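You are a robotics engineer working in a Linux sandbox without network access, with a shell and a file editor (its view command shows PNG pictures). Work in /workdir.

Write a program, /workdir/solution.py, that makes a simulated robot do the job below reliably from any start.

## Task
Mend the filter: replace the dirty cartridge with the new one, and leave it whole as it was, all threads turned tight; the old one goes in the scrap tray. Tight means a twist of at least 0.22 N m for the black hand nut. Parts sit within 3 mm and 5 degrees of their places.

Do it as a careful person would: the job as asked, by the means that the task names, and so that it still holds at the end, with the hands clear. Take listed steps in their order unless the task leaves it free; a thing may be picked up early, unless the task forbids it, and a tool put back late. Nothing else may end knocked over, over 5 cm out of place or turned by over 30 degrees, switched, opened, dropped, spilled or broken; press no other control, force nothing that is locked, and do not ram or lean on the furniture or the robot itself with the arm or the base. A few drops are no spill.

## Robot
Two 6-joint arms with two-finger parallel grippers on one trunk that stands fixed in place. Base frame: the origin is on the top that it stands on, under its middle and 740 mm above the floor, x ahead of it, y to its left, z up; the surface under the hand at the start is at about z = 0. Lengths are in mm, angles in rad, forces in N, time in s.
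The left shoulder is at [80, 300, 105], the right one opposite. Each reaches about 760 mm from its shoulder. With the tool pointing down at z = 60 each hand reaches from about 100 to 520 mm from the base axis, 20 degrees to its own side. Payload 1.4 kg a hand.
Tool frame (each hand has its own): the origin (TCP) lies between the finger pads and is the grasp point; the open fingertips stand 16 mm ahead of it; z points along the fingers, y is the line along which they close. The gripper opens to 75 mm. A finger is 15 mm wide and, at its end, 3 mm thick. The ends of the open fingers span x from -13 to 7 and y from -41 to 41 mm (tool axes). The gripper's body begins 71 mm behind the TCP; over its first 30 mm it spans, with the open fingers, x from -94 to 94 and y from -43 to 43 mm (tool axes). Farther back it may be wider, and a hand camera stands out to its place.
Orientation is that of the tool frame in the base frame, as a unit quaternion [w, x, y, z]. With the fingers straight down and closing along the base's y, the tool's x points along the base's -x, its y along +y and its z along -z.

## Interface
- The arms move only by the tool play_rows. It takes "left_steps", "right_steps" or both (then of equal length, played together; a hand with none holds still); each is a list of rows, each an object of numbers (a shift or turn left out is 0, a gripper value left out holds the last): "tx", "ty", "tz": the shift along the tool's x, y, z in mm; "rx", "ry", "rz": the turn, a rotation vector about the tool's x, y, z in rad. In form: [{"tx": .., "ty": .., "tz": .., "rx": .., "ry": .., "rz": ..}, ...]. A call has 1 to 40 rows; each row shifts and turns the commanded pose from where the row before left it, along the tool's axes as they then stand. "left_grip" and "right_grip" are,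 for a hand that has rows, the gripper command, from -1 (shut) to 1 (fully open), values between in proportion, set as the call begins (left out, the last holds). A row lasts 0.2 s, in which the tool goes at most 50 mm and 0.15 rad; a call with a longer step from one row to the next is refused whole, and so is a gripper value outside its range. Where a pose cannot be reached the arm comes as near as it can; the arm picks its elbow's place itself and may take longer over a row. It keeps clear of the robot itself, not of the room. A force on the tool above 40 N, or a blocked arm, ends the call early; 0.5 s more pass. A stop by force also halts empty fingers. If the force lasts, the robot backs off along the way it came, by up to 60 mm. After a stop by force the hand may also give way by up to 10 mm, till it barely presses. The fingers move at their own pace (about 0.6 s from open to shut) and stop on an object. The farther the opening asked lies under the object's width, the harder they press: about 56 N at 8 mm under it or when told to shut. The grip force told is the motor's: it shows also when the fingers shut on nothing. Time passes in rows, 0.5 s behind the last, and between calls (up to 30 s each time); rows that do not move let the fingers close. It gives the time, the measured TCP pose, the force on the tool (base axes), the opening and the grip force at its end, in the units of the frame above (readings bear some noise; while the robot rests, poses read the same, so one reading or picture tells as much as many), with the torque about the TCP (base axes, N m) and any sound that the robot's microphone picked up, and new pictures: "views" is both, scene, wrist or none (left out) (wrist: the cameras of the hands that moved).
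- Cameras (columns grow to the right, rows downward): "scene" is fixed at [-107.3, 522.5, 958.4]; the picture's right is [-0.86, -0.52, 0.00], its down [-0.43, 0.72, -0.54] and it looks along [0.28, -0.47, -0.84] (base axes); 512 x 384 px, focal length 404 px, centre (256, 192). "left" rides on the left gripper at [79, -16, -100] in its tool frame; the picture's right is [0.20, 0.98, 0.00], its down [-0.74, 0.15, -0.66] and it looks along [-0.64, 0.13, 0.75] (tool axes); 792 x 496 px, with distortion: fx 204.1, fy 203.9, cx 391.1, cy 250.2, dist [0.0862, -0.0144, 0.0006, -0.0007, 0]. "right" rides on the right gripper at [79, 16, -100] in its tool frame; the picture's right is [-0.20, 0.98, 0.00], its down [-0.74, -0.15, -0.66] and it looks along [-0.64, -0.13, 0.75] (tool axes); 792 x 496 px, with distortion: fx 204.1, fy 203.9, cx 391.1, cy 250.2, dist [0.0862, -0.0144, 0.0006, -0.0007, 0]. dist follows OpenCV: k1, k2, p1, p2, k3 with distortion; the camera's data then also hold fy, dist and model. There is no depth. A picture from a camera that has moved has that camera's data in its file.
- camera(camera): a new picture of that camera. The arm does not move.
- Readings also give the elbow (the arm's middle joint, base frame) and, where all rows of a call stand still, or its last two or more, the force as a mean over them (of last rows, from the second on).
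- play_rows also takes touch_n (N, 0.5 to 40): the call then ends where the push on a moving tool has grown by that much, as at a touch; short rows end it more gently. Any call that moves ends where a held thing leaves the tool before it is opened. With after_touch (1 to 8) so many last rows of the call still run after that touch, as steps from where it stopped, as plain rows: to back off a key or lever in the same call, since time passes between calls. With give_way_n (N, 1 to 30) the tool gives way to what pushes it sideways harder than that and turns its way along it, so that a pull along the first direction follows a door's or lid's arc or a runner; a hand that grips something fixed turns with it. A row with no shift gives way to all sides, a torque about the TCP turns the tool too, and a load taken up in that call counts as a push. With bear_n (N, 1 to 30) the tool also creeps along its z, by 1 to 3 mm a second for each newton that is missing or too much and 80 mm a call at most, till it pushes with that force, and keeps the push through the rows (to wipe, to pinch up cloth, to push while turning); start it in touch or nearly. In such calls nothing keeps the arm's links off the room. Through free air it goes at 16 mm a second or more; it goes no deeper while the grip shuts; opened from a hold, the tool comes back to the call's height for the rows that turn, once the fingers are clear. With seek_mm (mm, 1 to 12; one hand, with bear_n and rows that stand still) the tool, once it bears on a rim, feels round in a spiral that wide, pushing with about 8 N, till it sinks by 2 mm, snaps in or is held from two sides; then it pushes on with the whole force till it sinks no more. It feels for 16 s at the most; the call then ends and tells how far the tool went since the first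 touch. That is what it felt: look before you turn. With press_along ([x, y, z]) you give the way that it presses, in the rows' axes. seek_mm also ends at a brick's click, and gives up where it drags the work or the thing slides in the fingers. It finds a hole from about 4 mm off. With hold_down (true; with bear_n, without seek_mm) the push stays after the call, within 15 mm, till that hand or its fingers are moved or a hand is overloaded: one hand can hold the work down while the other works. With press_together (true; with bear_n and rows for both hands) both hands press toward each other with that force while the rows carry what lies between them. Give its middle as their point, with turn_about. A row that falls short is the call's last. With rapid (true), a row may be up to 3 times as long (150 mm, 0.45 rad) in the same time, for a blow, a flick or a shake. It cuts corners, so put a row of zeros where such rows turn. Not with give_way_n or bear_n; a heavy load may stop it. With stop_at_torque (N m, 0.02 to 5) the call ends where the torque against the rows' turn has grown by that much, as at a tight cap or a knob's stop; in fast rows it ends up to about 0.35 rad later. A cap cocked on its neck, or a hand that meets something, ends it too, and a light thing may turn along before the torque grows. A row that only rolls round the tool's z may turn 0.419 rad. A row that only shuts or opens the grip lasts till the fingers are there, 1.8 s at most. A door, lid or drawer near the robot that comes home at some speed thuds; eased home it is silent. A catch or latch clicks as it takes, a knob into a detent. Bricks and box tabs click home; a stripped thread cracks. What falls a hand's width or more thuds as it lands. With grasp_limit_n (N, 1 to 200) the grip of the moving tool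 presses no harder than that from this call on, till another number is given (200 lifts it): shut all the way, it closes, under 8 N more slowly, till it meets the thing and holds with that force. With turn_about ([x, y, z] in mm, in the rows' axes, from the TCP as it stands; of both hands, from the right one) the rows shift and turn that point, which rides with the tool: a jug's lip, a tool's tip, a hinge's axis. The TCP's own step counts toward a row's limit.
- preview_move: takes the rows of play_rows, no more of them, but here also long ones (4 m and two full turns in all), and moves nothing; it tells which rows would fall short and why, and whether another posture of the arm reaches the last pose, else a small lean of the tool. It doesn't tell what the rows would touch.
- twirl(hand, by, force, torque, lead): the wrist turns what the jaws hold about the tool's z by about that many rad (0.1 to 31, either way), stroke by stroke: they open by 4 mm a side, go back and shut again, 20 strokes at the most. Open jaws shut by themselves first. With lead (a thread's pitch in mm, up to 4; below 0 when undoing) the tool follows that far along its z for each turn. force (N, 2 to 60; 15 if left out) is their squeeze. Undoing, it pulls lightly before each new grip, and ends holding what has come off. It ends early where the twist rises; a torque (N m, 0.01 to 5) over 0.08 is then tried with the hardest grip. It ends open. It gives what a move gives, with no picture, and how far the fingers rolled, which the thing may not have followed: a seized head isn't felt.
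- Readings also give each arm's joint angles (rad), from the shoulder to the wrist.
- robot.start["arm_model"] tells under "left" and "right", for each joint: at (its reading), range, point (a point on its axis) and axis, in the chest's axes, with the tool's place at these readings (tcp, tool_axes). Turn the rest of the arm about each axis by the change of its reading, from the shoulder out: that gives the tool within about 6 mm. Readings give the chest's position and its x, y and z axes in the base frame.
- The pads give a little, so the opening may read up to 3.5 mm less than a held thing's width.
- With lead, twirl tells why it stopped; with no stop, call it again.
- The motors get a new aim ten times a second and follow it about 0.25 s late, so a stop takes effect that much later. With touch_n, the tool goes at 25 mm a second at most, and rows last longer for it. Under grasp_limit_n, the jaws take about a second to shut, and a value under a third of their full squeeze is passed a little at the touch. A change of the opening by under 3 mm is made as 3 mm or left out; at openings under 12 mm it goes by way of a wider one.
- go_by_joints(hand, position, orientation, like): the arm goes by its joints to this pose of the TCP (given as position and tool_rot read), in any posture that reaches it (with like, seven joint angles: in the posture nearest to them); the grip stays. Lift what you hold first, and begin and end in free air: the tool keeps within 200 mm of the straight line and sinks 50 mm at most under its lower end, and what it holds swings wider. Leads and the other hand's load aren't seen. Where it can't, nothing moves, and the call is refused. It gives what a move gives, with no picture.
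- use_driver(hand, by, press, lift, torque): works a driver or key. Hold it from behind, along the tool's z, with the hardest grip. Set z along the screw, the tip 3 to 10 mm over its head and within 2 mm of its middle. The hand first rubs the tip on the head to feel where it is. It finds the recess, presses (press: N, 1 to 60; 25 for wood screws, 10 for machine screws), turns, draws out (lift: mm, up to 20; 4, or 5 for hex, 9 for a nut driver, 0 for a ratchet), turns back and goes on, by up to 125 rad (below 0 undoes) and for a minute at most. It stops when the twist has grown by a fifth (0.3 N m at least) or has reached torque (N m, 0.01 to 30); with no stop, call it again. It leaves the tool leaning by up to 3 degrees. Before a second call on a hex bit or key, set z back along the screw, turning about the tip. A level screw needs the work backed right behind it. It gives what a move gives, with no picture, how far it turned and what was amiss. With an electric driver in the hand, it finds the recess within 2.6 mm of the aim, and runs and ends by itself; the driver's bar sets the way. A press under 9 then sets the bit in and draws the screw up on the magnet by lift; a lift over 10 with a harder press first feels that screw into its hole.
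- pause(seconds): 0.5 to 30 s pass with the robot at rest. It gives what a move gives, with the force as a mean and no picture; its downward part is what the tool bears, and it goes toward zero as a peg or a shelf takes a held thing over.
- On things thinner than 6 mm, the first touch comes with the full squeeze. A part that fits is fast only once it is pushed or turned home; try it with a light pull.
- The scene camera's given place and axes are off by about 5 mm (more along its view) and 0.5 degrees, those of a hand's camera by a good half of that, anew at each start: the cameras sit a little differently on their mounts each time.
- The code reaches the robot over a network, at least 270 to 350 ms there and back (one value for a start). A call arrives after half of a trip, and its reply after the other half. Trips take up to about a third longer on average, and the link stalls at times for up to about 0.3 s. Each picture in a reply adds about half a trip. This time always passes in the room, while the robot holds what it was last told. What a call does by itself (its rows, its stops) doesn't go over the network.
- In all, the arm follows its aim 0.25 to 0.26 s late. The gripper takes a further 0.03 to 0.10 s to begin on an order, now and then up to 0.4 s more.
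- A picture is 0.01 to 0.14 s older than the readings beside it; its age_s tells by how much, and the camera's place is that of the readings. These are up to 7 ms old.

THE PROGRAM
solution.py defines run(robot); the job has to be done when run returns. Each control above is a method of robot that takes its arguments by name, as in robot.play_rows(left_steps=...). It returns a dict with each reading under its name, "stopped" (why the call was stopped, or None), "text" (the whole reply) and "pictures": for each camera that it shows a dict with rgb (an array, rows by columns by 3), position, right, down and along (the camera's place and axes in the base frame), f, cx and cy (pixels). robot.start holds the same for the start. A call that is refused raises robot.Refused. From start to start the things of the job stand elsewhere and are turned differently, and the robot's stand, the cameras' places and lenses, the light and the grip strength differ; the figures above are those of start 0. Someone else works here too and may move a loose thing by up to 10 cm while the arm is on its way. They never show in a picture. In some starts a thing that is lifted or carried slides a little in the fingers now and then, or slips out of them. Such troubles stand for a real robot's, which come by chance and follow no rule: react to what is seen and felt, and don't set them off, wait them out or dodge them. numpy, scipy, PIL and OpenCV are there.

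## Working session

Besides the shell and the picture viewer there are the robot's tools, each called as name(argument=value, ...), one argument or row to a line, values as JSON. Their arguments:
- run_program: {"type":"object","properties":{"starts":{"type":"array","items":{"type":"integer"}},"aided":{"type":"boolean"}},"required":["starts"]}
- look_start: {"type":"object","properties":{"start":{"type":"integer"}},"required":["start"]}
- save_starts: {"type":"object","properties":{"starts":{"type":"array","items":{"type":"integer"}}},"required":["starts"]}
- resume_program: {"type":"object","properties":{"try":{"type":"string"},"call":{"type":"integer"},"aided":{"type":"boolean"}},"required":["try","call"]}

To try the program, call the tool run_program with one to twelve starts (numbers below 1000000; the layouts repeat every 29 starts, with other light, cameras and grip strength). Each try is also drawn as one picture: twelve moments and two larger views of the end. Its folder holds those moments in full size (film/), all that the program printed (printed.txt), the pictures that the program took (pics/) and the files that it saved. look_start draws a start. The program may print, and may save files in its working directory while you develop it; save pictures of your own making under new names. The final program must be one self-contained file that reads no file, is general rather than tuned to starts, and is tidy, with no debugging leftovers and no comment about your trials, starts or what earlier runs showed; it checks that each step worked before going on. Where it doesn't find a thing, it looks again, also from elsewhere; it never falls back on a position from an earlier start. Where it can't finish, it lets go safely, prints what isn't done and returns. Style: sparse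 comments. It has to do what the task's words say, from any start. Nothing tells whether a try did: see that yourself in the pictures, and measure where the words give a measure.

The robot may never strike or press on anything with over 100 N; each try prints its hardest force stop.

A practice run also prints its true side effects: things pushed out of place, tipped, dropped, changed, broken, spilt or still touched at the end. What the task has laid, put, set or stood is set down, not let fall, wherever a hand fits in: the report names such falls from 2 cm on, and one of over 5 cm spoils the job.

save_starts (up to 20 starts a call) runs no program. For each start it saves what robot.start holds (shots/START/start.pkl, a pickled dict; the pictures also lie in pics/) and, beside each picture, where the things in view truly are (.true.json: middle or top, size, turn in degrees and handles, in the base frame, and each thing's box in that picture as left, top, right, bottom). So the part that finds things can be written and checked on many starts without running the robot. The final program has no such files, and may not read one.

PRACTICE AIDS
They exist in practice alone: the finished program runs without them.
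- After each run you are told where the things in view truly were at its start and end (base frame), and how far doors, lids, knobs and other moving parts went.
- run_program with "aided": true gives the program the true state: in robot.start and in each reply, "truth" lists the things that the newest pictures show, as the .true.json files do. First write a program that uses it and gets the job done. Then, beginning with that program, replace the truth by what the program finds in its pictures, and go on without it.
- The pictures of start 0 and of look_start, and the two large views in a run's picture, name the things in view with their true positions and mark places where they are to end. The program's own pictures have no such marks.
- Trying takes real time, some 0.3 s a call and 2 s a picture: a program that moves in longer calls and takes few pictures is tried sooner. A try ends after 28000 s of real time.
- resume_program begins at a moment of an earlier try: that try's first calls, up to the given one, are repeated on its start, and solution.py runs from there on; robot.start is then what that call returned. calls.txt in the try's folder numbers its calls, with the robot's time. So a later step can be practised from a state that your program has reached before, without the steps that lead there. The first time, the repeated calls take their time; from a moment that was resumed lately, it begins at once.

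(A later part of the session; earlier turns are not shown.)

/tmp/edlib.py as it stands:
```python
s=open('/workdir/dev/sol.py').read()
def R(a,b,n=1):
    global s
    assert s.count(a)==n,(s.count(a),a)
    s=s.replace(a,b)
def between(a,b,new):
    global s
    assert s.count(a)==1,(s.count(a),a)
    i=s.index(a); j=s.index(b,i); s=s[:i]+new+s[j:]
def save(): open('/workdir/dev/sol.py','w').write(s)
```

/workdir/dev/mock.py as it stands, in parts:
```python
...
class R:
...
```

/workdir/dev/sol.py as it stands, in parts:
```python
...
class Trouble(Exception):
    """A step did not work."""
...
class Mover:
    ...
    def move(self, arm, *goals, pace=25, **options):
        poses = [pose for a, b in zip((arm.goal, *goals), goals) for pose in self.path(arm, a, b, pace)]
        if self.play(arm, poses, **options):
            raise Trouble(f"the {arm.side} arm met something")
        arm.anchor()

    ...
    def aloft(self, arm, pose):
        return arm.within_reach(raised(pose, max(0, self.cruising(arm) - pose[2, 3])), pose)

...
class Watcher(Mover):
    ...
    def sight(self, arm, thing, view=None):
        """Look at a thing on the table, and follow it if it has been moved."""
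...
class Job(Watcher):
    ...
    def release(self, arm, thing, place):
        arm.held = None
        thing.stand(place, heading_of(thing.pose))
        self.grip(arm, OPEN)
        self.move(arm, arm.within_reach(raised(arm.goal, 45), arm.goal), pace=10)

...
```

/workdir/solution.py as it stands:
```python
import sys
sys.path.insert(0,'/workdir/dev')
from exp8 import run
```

```bash
cd /tmp && python - <<'EOF'
from edlib import *
R('''        self.release(arm, thing, thing.place)
        return True
''','''        self.release(arm, thing, thing.place)
        self.move(arm, self.aloft(arm, arm.goal))
        if not self.sight(arm, thing):
            raise Trouble("it is not seen where it was slid to")
        return True
''')
R('''        """(shade, points, outward, along) for each stretch of a thing's outline that should show; if faint, of clear parts too."""
''','''        """(shade, points, outward, along) for each stretch of a thing's outline that should show; faint adds clear parts."""
''')
save()
EOF
cd /workdir && python dev/build.py && cp solution.py dev/final_037.py && cp dev/sol.py dev/sol_037.py && diff dev/final_031.py solution.py | grep '^>' | cut -c1-150; python -m pyflakes solution.py 2>&1 | head -5; cd dev; (OMP_NUM_THREADS=1 OPENBLAS_NUM_THREADS=1 timeout 70 python -u mock.py 21 24 | grep -E "##|Set|GAVE" & OMP_NUM_THREADS=1 OPENBLAS_NUM_THREADS=1 timeout 60 python mockf.py 5 12 | cut -c1-60; wait)
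```

```text
unused attrs set() lines 1462 longest 132
> from itertools import product
>     def straddle(self, back, tilt):
>         """The tool's pose with a finger on each side of it as it lies; on a wide thing the tips rest above the axis."""
>         rise = np.sqrt(self.radius ** 2 - OPEN ** 2 / 4) + 3 if self.radius > OPEN / 2 else -6
>         return self.pose @ aim(UP * (self.radius + rise), back, tilt) @ frame((0, 0, -13))
> 
>         self.deep_blue = b > 1.7 * r
>                        "clear": (b - r) / light,
>     @property
>     def bounds(self):
>         """The motor angles between which each joint is in its range, both as it reads and as it truly stands."""
>         return self.limits[:, 0] - np.minimum(self.errors[:6], 0), self.limits[:, 1] - np.maximum(self.errors[:6], 0)
> 
>                 low, high = self.bounds
>                 return joints, min(*(joints - low), *(high - joints))
>         joints, (low, high), orders = arm.joints, arm.bounds, []
>             if room < -0.12:
>             orders.append(arm.forward(np.clip(joints, low + 0.025, high - 0.025)))
>                              Solid([(41.5, 0), (41.5, 92.4)], "clear"), Solid([(42, 92.5), (42, 95.4), (38.2, 99.6)], "blue"),
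>     def contours(self, view, thing, pose, spacing=3.0, camera=None, faint=False):
>         """(shade, points, outward, along) for each stretch of a thing's outline that should show; faint adds clear parts."""
>             edge_on = abs(eye[2] - solid.profile[0][1]) < 0.25 * norm(eye[:2])
>             if not solid.shade or solid.shade == "hole" and edge_on or solid.shade == "clear" and not faint:
>         best, spacing = (0.0, np.eye(4)), 5 if view.focal[0] < 300 else 2.5
>             votes, cap = [], []
>             for shade, points, outward, along in self.contours(view, thing, pose, spacing, faint=thing.pitch == 1):
>                 if shade == "blue" and thing.pitch:
>                     cap.append(view.sample(view.deep_blue, pixels - 3 * normal, 0))
>                 if cap:
>                     # the housing's clear wall is bluish too, so its open end could pass for the cap
>                     scores *= np.clip(4 * np.hstack(cap).mean(1), 0.4, 1)
>         doubtful = thing.tumbled and thing is self.nut  # its outline is much the same whichever way it lies
>         seen = not doubtful and any(self.adjust(arm, view, thing, spread, r) for r in ((8, 5, 2.5), (16, 10, 5, 2.5)))
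>         self.looks_left = 90
>         for arm, post, middle in sorted(posts, key=lambda p: norm(p[2] - near * FLAT) + p[0].distance(p[2]))[:self.looks_left]:
>             self.looks_left -= 1
>     def merit(self, arm, poses, higher, posts):
>         room, clear = arm.room(*poses, *higher), min(clearance(pose, posts) for pose in poses)
>         return min(clear, 30) + 5 * min(clear - 10, 0) + 100 * min(room, 0.15) + 3000 * min(room - 0.03, 0)
> 
>             twist = abs(heading - arm.bearing(place))
>             options.append((self.merit(arm, poses, higher, posts) - 6 * twist - 500 * (twist > 2.1), heading))
>     def space(self, spot):
>         """How far the bare table reaches round a spot."""
>         bare = cv2.morphologyEx(self.bare.astype(np.uint8), cv2.MORPH_CLOSE, np.ones((3, 3)))
>         return CELL * map_coordinates(cv2.distanceTransform(bare, cv2.DIST_L2, 5), (spot - GRID[0, 0])[:2, None] / CELL, order=0)[0]
> 
>             apart = 2 * min(self.space(spot), 90) + min(gaps.min() - thing.radius, 105) + 4 * min(gaps.min() - 60, 0)
>     def drag_end(self, arm, thing, hold):
>         """The tool's pose after the shortest clear slide that leaves a fallen thing easy to take, or None."""
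>         def gaps(pose):
>             spine = apply(pose @ inv(hold) @ start, np.outer((-0.4, 0, 0.4), (thing.height, 0, 0)))
>             aside = norm(spine[:, None, :2] - posts[:, :2], axis=-1) - posts[:, 2] - thing.radius
>             return np.array([aside.min(), clearance(pose, posts)])
> 
>         posts, start, found = self.posts([thing]), thing.pose, None
>         least = np.minimum(gaps(hold) - 2, 10)
>         slides = product(lattice(240, 240, 0, 40), np.arange(-2, 2.1, 0.5))
>         for shift, turn in sorted(slides, key=lambda slide: norm(slide[0]) + 60 * abs(slide[1])):
>             change = frame(shift) @ spin(start[:3, 3], turn)
>             thing.pose, end = change @ start, change @ hold
>             if (180 < arm.distance(thing.place) < 400 and gaps(end).min() > 20 and self.space(thing.place) > 60
>                     and arm.room(end, raised(end, 90)) > 0.08 and self.choose(thing, [thing.place])[0] > 20
>                     and all((gaps(pose) > least).all() and arm.room(pose) > 0.02 for pose in self.path(arm, hold, end, 25))):
>                 found = end
>                 break
>         thing.pose = start
>         return found
> 
>             if thing.pitch == 1 and merit < -20 and self.drag(thing):
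>                 continue
> 
>     def drag(self, thing):
>         """Straddle a fallen thing and slide it to where it is easy to take. False if there is no way to."""
>         posts = self.posts([thing])
>         holds = [(arm, thing.straddle(back, tilt)) for arm, back, tilt in product(self.arms, (0, np.pi), rad((15, 25, 35)))]
>         options = [(self.merit(arm, [hold], [raised(hold, 90)], posts), arm, hold) for arm, hold in holds]
>         for merit, arm, hold in sorted(options, key=lambda option: -option[0])[:4]:
>             end = self.drag_end(arm, thing, hold) if merit > -60 else None
>             if end is not None:
>                 break
>         else:
>             return False
>         self.use(arm)
>         self.travel(arm, self.aloft(arm, hold), grip=OPEN)
>         within = inv(thing.pose) @ hold
>         if self.sight(arm, thing) and (thing.pitch != 1 or gap(thing.pose @ within, hold) > 40):
>             return True
>         if self.feel(arm, raised(thing.pose @ within, -3), 6) > 12:
>             raise Trouble("the fingers met something on the way down")
>         self.grip(arm, 0, grasp_limit_n=15)
>         if arm.opening < min(2 * thing.radius, OPEN) - 10:
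>             raise Trouble("the fingers did not get a hold on it")
>         self.move(arm, raised(end, arm.pose[2, 3] - end[2, 3]), pace=8)
>         thing.pose = end @ inv(within)
>         self.release(arm, thing, thing.place)
>         self.move(arm, self.aloft(arm, arm.goal))
>         if not self.sight(arm, thing):
>             raise Trouble("it is not seen where it was slid to")
>         return True
python3.13: No module named pyflakes
## 21 calls 311 rows 3249 pics 76 room 0.03 gap 24 take off the nut [209.  54. 188.] 23s
## 24 calls 311 rows 3194 pics 76 room 0.04 gap 17 take off the nut [134. -24. 210.] 22s
BAD 19 old l r181 b1.2 yaw-14 room 9.00 gap 99 low 99 1s |  
OK  23 new r r326 b-1.1 yaw80 room 0.04 gap 69 low 28 3s | t
OK  26 old l r376 b0.9 yaw135 room 0.11 gap 19 low 58 1s | t
OK  7 nut2 r r170 b0.0 yaw-23 room 0.04 gap 36 low 7 11s | t
OK  27 housing l r224 b-0.4 yaw133 room 0.03 gap 34 low 25 3
OK  5 housing r r286 b-0.6 yaw-138 room 0.09 gap 62 low 18 2
OK  9 new r r364 b-0.3 yaw-179 room 0.03 gap 37 low 28 3s | 
OK  27 housing l r385 b0.1 yaw-101 room 0.03 gap -10 low 17 
```

run_program(
  starts=[514,515,516,517,518,519,520,521,522,523,524,525],
)

```text
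start 514: the program ran to its end; ended at 1082 s after 424 calls; force stops 0; side effects: none; picture: runs/037_start514/film.png
truly, at the start (base frame, mm): water filter base middle [207.0, 50.0, 76.0], turned -130.0 degrees; cartridge middle [138.0, -184.0, 45.0], turned 99.0 degrees; clear filter housing middle [170.0, 32.0, 87.0], turned -130.0 degrees; black hand nut middle [170.0, 32.0, 153.0], turned -130.0 degrees; scrap top [255.0, 330.0, 4.0], turned -90.0 degrees; scrap tray middle [255.0, 330.0, 15.0], turned -90.0 degrees; leaflet middle [526.0, -91.0, 133.0], turned -74.0 degrees
truly, at the end (base frame, mm): water filter base middle [207.0, 50.0, 76.0], turned -130.0 degrees; cartridge middle [171.0, 32.0, 75.0], turned 158.0 degrees; clear filter housing middle [170.0, 33.0, 87.0], turned -135.0 degrees; black hand nut middle [170.0, 32.0, 152.0], turned -51.0 degrees; dirty cartridge middle [257.0, 335.0, 49.0], turned -37.0 degrees; scrap top [255.0, 330.0, 4.0], turned -90.0 degrees; scrap tray middle [255.0, 330.0, 15.0], turned -90.0 degrees; leaflet middle [526.0, -91.0, 133.0], turned -74.0 degrees
The nut is tight at about 0.42 N m
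The filter is mended.

start 515: the program ran to its end; ended at 1026 s after 411 calls; force stops 0; side effects: none; picture: runs/037_start515/film.png
truly, at the start (base frame, mm): water filter base middle [175.0, 104.0, 76.0], turned -91.0 degrees; cartridge middle [151.0, -158.0, 45.0], turned -165.0 degrees; clear filter housing middle [157.0, 67.0, 87.0], turned -91.0 degrees; black hand nut middle [157.0, 67.0, 153.0], turned -91.0 degrees; dirty cartridge middle [157.0, 67.0, 75.0], turned -91.0 degrees; scrap top [255.0, 430.0, 4.0], turned -90.0 degrees; scrap tray middle [255.0, 430.0, 15.0], turned -90.0 degrees; leaflet middle [575.0, 97.0, 133.0], turned -101.0 degrees
truly, at the end (base frame, mm): water filter base middle [175.0, 104.0, 76.0], turned -92.0 degrees; cartridge middle [158.0, 67.0, 75.0], turned -105.0 degrees; clear filter housing middle [157.0, 66.0, 87.0], turned -91.0 degrees; black hand nut middle [157.0, 67.0, 152.0], turned -10.0 degrees; dirty cartridge middle [252.0, 433.0, 49.0], turned 11.0 degrees; scrap tray middle [255.0, 430.0, 15.0], turned -90.0 degrees
The nut is tight at about 0.47 N m
The filter is mended.

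start 516: the program ran to its end; ended at 1105 s after 430 calls; force stops 0; side effects: none; picture: runs/037_start516/film.png
truly, at the start (base frame, mm): water filter base middle [196.0, -9.0, 76.0], turned -50.0 degrees; cartridge middle [232.0, -329.0, 45.0], turned 120.0 degrees; clear filter housing middle [206.0, -49.0, 87.0], turned -50.0 degrees; black hand nut middle [206.0, -49.0, 153.0], turned -50.0 degrees; dirty cartridge middle [206.0, -49.0, 75.0], turned -50.0 degrees; scrap top [205.0, 230.0, 4.0], turned -90.0 degrees; leaflet middle [445.0, -108.0, 133.0], turned -87.0 degrees; scrap tray middle [205.0, 230.0, 15.0], turned -90.0 degrees
truly, at the end (base frame, mm): water filter base middle [196.0, -9.0, 76.0], turned -50.0 degrees; cartridge middle [207.0, -48.0, 75.0], turned -142.0 degrees; clear filter housing middle [207.0, -48.0, 87.0], turned -48.0 degrees; black hand nut middle [206.0, -49.0, 152.0], turned -68.0 degrees; dirty cartridge middle [204.0, 232.0, 49.0], turned 7.0 degrees; scrap top [205.0, 230.0, 4.0], turned -90.0 degrees; scrap tray middle [205.0, 230.0, 15.0], turned -90.0 degrees; leaflet middle [445.0, -108.0, 133.0], turned -87.0 degrees
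The nut is tight at about 0.45 N m
The filter is mended.

start 517: the program ran to its end; ended at 1063 s after 439 calls; force stops 0; side effects: none; picture: runs/037_start517/film.png
truly, at the start (base frame, mm): water filter base middle [192.0, -23.0, 76.0], turned -143.0 degrees; cartridge middle [293.0, -228.0, 45.0], turned 64.0 degrees; clear filter housing middle [152.0, -32.0, 87.0], turned -143.0 degrees; black hand nut middle [152.0, -32.0, 153.0], turned -143.0 degrees; scrap top [255.0, 330.0, 4.0], turned -90.0 degrees; scrap tray middle [255.0, 330.0, 15.0], turned -90.0 degrees; leaflet middle [503.0, -38.0, 133.0], turned -82.0 degrees
truly, at the end (base frame, mm): water filter base middle [192.0, -23.0, 76.0], turned -143.0 degrees; cartridge middle [151.0, -32.0, 75.0], turned 119.0 degrees; clear filter housing middle [151.0, -32.0, 87.0], turned -143.0 degrees; black hand nut middle [151.0, -32.0, 152.0], turned -41.0 degrees; dirty cartridge middle [256.0, 335.0, 49.0], turned -31.0 degrees; scrap top [255.0, 330.0, 4.0], turned -90.0 degrees; scrap tray middle [255.0, 330.0, 15.0], turned -90.0 degrees
The nut is tight at about 0.47 N m
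The filter is mended.

start 518: the program ran to its end; ended at 1033 s after 408 calls; force stops 0; side effects: none; picture: runs/037_start518/film.png
truly, at the start (base frame, mm): water filter base middle [186.0, 113.0, 76.0], turned -73.0 degrees; cartridge middle [231.0, -141.0, 45.0], turned -107.0 degrees; clear filter housing middle [180.0, 72.0, 87.0], turned -73.0 degrees; black hand nut middle [180.0, 72.0, 153.0], turned -73.0 degrees; dirty cartridge middle [180.0, 72.0, 75.0], turned -73.0 degrees; scrap top [205.0, 380.0, 4.0], turned -90.0 degrees; scrap tray middle [205.0, 380.0, 15.0], turned -90.0 degrees; leaflet middle [455.0, -44.0, 133.0], turned -103.0 degrees
truly, at the end (base frame, mm): water filter base middle [186.0, 113.0, 76.0], turned -74.0 degrees; cartridge middle [180.0, 73.0, 75.0], turned -77.0 degrees; clear filter housing middle [180.0, 72.0, 87.0], turned -75.0 degrees; black hand nut middle [180.0, 72.0, 152.0], turned 101.0 degrees; dirty cartridge middle [202.0, 385.0, 49.0], turned 49.0 degrees; scrap top [205.0, 380.0, 4.0], turned -90.0 degrees; scrap tray middle [205.0, 380.0, 15.0], turned -90.0 degrees; leaflet middle [455.0, -44.0, 133.0], turned -103.0 degrees
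The nut is tight at about 0.45 N m
The filter is mended.

start 519: the program ran to its end; ended at 1022 s after 417 calls; force stops 0; side effects: none; picture: runs/037_start519/film.png
truly, at the start (base frame, mm): water filter base middle [193.0, 30.0, 76.0], turned -84.0 degrees; cartridge middle [238.0, -153.0, 45.0], turned 117.0 degrees; clear filter housing middle [179.0, -8.0, 87.0], turned -84.0 degrees; black hand nut middle [179.0, -8.0, 153.0], turned -84.0 degrees; scrap top [255.0, 430.0, 4.0], turned -90.0 degrees; scrap tray middle [255.0, 430.0, 15.0], turned -90.0 degrees; leaflet middle [512.0, 75.0, 133.0], turned -71.0 degrees
truly, at the end (base frame, mm): water filter base middle [193.0, 30.0, 76.0], turned -84.0 degrees; clear filter housing middle [180.0, -8.0, 87.0], turned -81.0 degrees; black hand nut middle [179.0, -9.0, 152.0], turned -100.0 degrees; dirty cartridge middle [254.0, 434.0, 49.0], turned 19.0 degrees; scrap top [255.0, 430.0, 4.0], turned -90.0 degrees; scrap tray middle [255.0, 430.0, 15.0], turned -90.0 degrees; leaflet middle [512.0, 75.0, 133.0], turned -71.0 degrees
The nut is tight at about 0.48 N m
The filter is mended.

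start 520: the program ran to its end; ended at 1037 s after 421 calls; force stops 0; side effects: none; picture: runs/037_start520/film.png
truly, at the start (base frame, mm): water filter base middle [234.0, 64.0, 76.0], turned -127.0 degrees; cartridge middle [292.0, -128.0, 45.0], turned 14.0 degrees; clear filter housing middle [198.0, 44.0, 87.0], turned -127.0 degrees; black hand nut middle [198.0, 44.0, 153.0], turned -127.0 degrees; scrap top [255.0, 430.0, 4.0], turned -90.0 degrees; scrap tray middle [255.0, 430.0, 15.0], turned -90.0 degrees; leaflet middle [552.0, 25.0, 133.0], turned -75.0 degrees
truly, at the end (base frame, mm): water filter base middle [235.0, 64.0, 76.0], turned -127.0 degrees; cartridge middle [199.0, 45.0, 75.0], turned 45.0 degrees; clear filter housing middle [199.0, 44.0, 87.0], turned -141.0 degrees; black hand nut middle [198.0, 44.0, 152.0], turned -42.0 degrees; dirty cartridge middle [251.0, 431.0, 49.0], turned -31.0 degrees; scrap tray middle [255.0, 430.0, 15.0], turned -90.0 degrees
The nut is tight at about 0.46 N m
The filter is mended.

start 521: the program ran to its end; ended at 1070 s after 427 calls; force stops 0; side effects: none; picture: runs/037_start521/film.png
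truly, at the start (base frame, mm): water filter base middle [258.0, 1.0, 76.0], turned -130.0 degrees; cartridge middle [239.0, -187.0, 45.0], turned -27.0 degrees; clear filter housing middle [221.0, -17.0, 87.0], turned -130.0 degrees; black hand nut middle [221.0, -17.0, 153.0], turned -130.0 degrees; scrap tray middle [255.0, 380.0, 15.0], turned -90.0 degrees; leaflet middle [540.0, 1.0, 133.0], turned -78.0 degrees
truly, at the end (base frame, mm): water filter base middle [258.0, 1.0, 76.0], turned -130.0 degrees; clear filter housing middle [220.0, -17.0, 87.0], turned -134.0 degrees; black hand nut middle [221.0, -17.0, 152.0], turned -145.0 degrees; dirty cartridge middle [234.0, 381.0, 49.0], turned -71.0 degrees; scrap tray middle [255.0, 380.0, 15.0], turned -90.0 degrees
The nut is tight at about 0.42 N m
The filter is mended.

start 522: the program ran to its end; ended at 1040 s after 404 calls; force stops 0; side effects: none; picture: runs/037_start522/film.png
truly, at the start (base frame, mm): water filter base middle [210.0, -47.0, 76.0], turned -84.0 degrees; cartridge middle [295.0, -248.0, 45.0], turned -16.0 degrees; clear filter housing middle [197.0, -86.0, 87.0], turned -84.0 degrees; black hand nut middle [197.0, -86.0, 153.0], turned -84.0 degrees; dirty cartridge middle [197.0, -86.0, 75.0], turned -84.0 degrees; scrap top [255.0, 380.0, 4.0], turned -90.0 degrees; scrap tray middle [255.0, 380.0, 15.0], turned -90.0 degrees; leaflet middle [479.0, -152.0, 133.0], turned -94.0 degrees
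truly, at the end (base frame, mm): water filter base middle [211.0, -48.0, 76.0], turned -85.0 degrees; dirty cartridge middle [253.0, 382.0, 49.0], turned 25.0 degrees; scrap top [255.0, 380.0, 4.0], turned -90.0 degrees; scrap tray middle [255.0, 380.0, 15.0], turned -90.0 degrees; leaflet middle [479.0, -152.0, 133.0], turned -94.0 degrees
The nut is tight at about 0.47 N m
The filter is mended.

start 523: the program ran to its end; ended at 1067 s after 442 calls; force stops 0; side effects: none; picture: runs/037_start523/film.png
truly, at the start (base frame, mm): water filter base middle [243.0, -83.0, 76.0], turned -123.0 degrees; cartridge middle [189.0, -374.0, 45.0], turned -55.0 degrees; clear filter housing middle [208.0, -105.0, 87.0], turned -123.0 degrees; black hand nut middle [208.0, -105.0, 153.0], turned -123.0 degrees; scrap top [255.0, 230.0, 4.0], turned -90.0 degrees; leaflet middle [542.0, -201.0, 133.0], turned -80.0 degrees; scrap tray middle [255.0, 230.0, 15.0], turned -90.0 degrees
truly, at the end (base frame, mm): water filter base middle [243.0, -83.0, 76.0], turned -123.0 degrees; clear filter housing middle [208.0, -104.0, 87.0], turned -116.0 degrees; black hand nut middle [208.0, -105.0, 152.0], turned -24.0 degrees; dirty cartridge middle [256.0, 231.0, 49.0], turned -60.0 degrees; scrap top [255.0, 230.0, 4.0], turned -90.0 degrees; scrap tray middle [255.0, 230.0, 15.0], turned -90.0 degrees; leaflet middle [542.0, -201.0, 133.0], turned -80.0 degrees
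Setback with the nut: the nut left the fingers
The nut is tight at about 0.48 N m
The filter is mended.

start 524: the program ran to its end; ended at 1050 s after 416 calls; force stops 0; side effects: none; picture: runs/037_start524/film.png
truly, at the start (base frame, mm): water filter base middle [174.0, 33.0, 76.0], turned -97.0 degrees; cartridge middle [193.0, -189.0, 45.0], turned -170.0 degrees; clear filter housing middle [152.0, -1.0, 87.0], turned -97.0 degrees; black hand nut middle [152.0, -1.0, 153.0], turned -97.0 degrees; dirty cartridge middle [152.0, -1.0, 75.0], turned -97.0 degrees; scrap top [255.0, 430.0, 4.0], turned -90.0 degrees; scrap tray middle [255.0, 430.0, 15.0], turned -90.0 degrees; leaflet middle [561.0, 61.0, 133.0], turned -103.0 degrees
truly, at the end (base frame, mm): water filter base middle [174.0, 33.0, 76.0], turned -97.0 degrees; cartridge middle [152.0, -2.0, 75.0], turned -108.0 degrees; clear filter housing middle [151.0, -2.0, 87.0], turned -83.0 degrees; black hand nut middle [152.0, -2.0, 152.0], turned -2.0 degrees; dirty cartridge middle [255.0, 437.0, 49.0], turned 7.0 degrees; scrap top [255.0, 430.0, 4.0], turned -90.0 degrees; scrap tray middle [255.0, 430.0, 15.0], turned -90.0 degrees
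The nut is tight at about 0.43 N m
The filter is mended.

start 525: the program ran to its end; ended at 1022 s after 405 calls; force stops 0; side effects: none; picture: runs/037_start525/film.png
truly, at the start (base frame, mm): water filter base middle [233.0, -69.0, 76.0], turned -93.0 degrees; cartridge middle [294.0, -233.0, 45.0], turned 136.0 degrees; clear filter housing middle [214.0, -105.0, 87.0], turned -93.0 degrees; black hand nut middle [214.0, -105.0, 153.0], turned -93.0 degrees; dirty cartridge middle [214.0, -105.0, 75.0], turned -93.0 degrees; scrap top [255.0, 230.0, 4.0], turned -90.0 degrees; leaflet middle [540.0, -188.0, 133.0], turned -80.0 degrees; scrap tray middle [255.0, 230.0, 15.0], turned -90.0 degrees
truly, at the end (base frame, mm): water filter base middle [233.0, -69.0, 76.0], turned -93.0 degrees; cartridge middle [214.0, -104.0, 75.0], turned 173.0 degrees; clear filter housing middle [214.0, -105.0, 87.0], turned -92.0 degrees; black hand nut middle [214.0, -105.0, 152.0], turned -126.0 degrees; dirty cartridge middle [252.0, 232.0, 49.0], turned -14.0 degrees; scrap top [255.0, 230.0, 4.0], turned -90.0 degrees; scrap tray middle [255.0, 230.0, 15.0], turned -90.0 degrees; leaflet middle [540.0, -188.0, 133.0], turned -80.0 degrees
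The nut is tight at about 0.44 N m
The filter is mended.
```

```bash
cd /workdir && cmp solution.py dev/final_037.py && echo same && ls runs | grep 037 && ls runs/037_start522 && cat runs/037_start522/printed.txt | tail -20
```

```text
same
037_start514
037_start515
037_start516
037_start517
037_start518
037_start519
037_start520
037_start521
037_start522
037_start523
037_start524
037_start525
calls.txt
film
film.png
pics
printed.txt
solution.py
The nut is tight at about 0.47 N m
The filter is mended.
```

View /workdir/runs/037_start522/film.png

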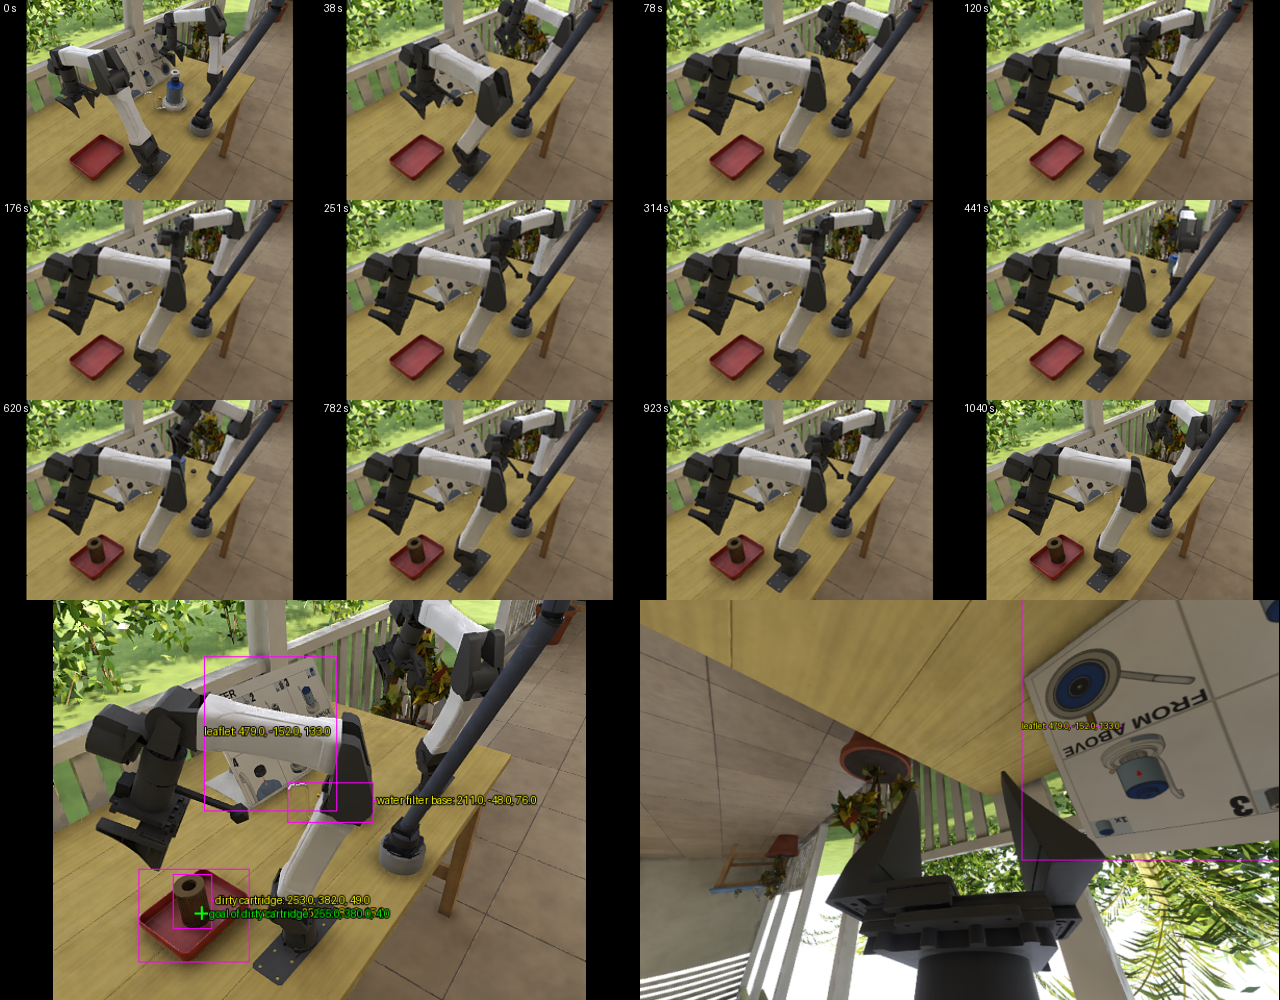

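```bash
cd /workdir && for s in 519 521 522 523; do echo == $s; cat runs/037_start$s/printed.txt; ls runs/037_start$s/pics | grep png | tail -6; done
python3 - <<'E'
from PIL import Image, ImageDraw
import glob
rows=[]
for s in (519,521,522,523):
    f=sorted(glob.glob(f'/workdir/runs/037_start{s}/pics/*.png'))
    f=[x for x in f if 'scene' not in x][-3:]
    rows.append((s,f))
W,H=528,330
im=Image.new('RGB',(W*3,H*4))
d=ImageDraw.Draw(im)
for r,(s,f) in enumerate(rows):
    for c,x in enumerate(f):
        im.paste(Image.open(x).convert('RGB').resize((W,H)),(c*W,r*H))
        d.text((c*W+4,r*H+4),f'{s} '+x.split('/')[-1],fill=(255,255,0))
im.save('/workdir/dev/end_check.png')
E
```

```text
== 519
The nut is tight at about 0.48 N m
The filter is mended.
348_right.png
363_right.png
387_right.png
411_right.png
435_right.png
470_right.png
== 521
The nut is tight at about 0.42 N m
The filter is mended.
367_right.png
378_right.png
401_right.png
426_right.png
450_right.png
481_right.png
== 522
The nut is tight at about 0.47 N m
The filter is mended.
342_right.png
354_right.png
378_right.png
402_right.png
424_right.png
457_right.png
== 523
Setback with the nut: the nut left the fingers
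The nut is tight at about 0.48 N m
The filter is mended.
372_right.png
385_right.png
409_right.png
435_right.png
460_right.png
495_right.png
```

View /workdir/dev/end_check.png

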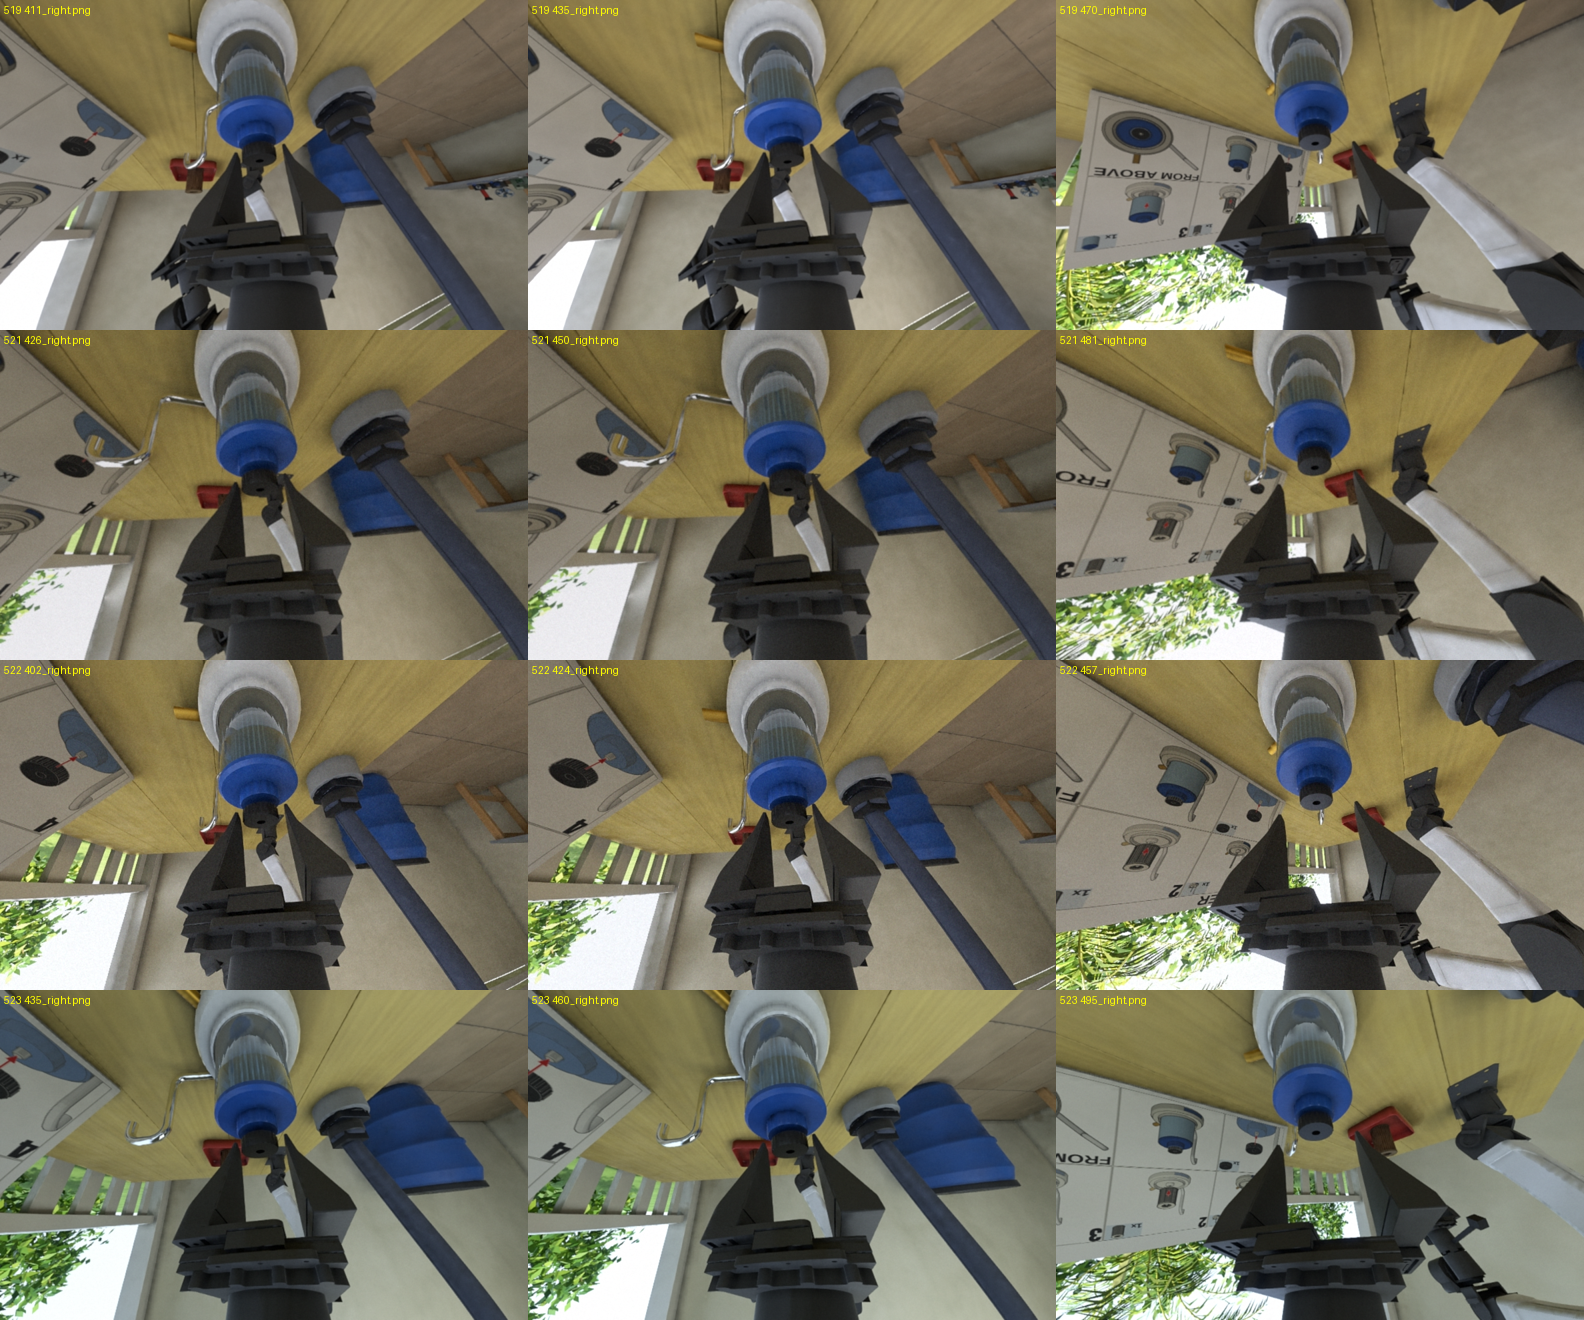

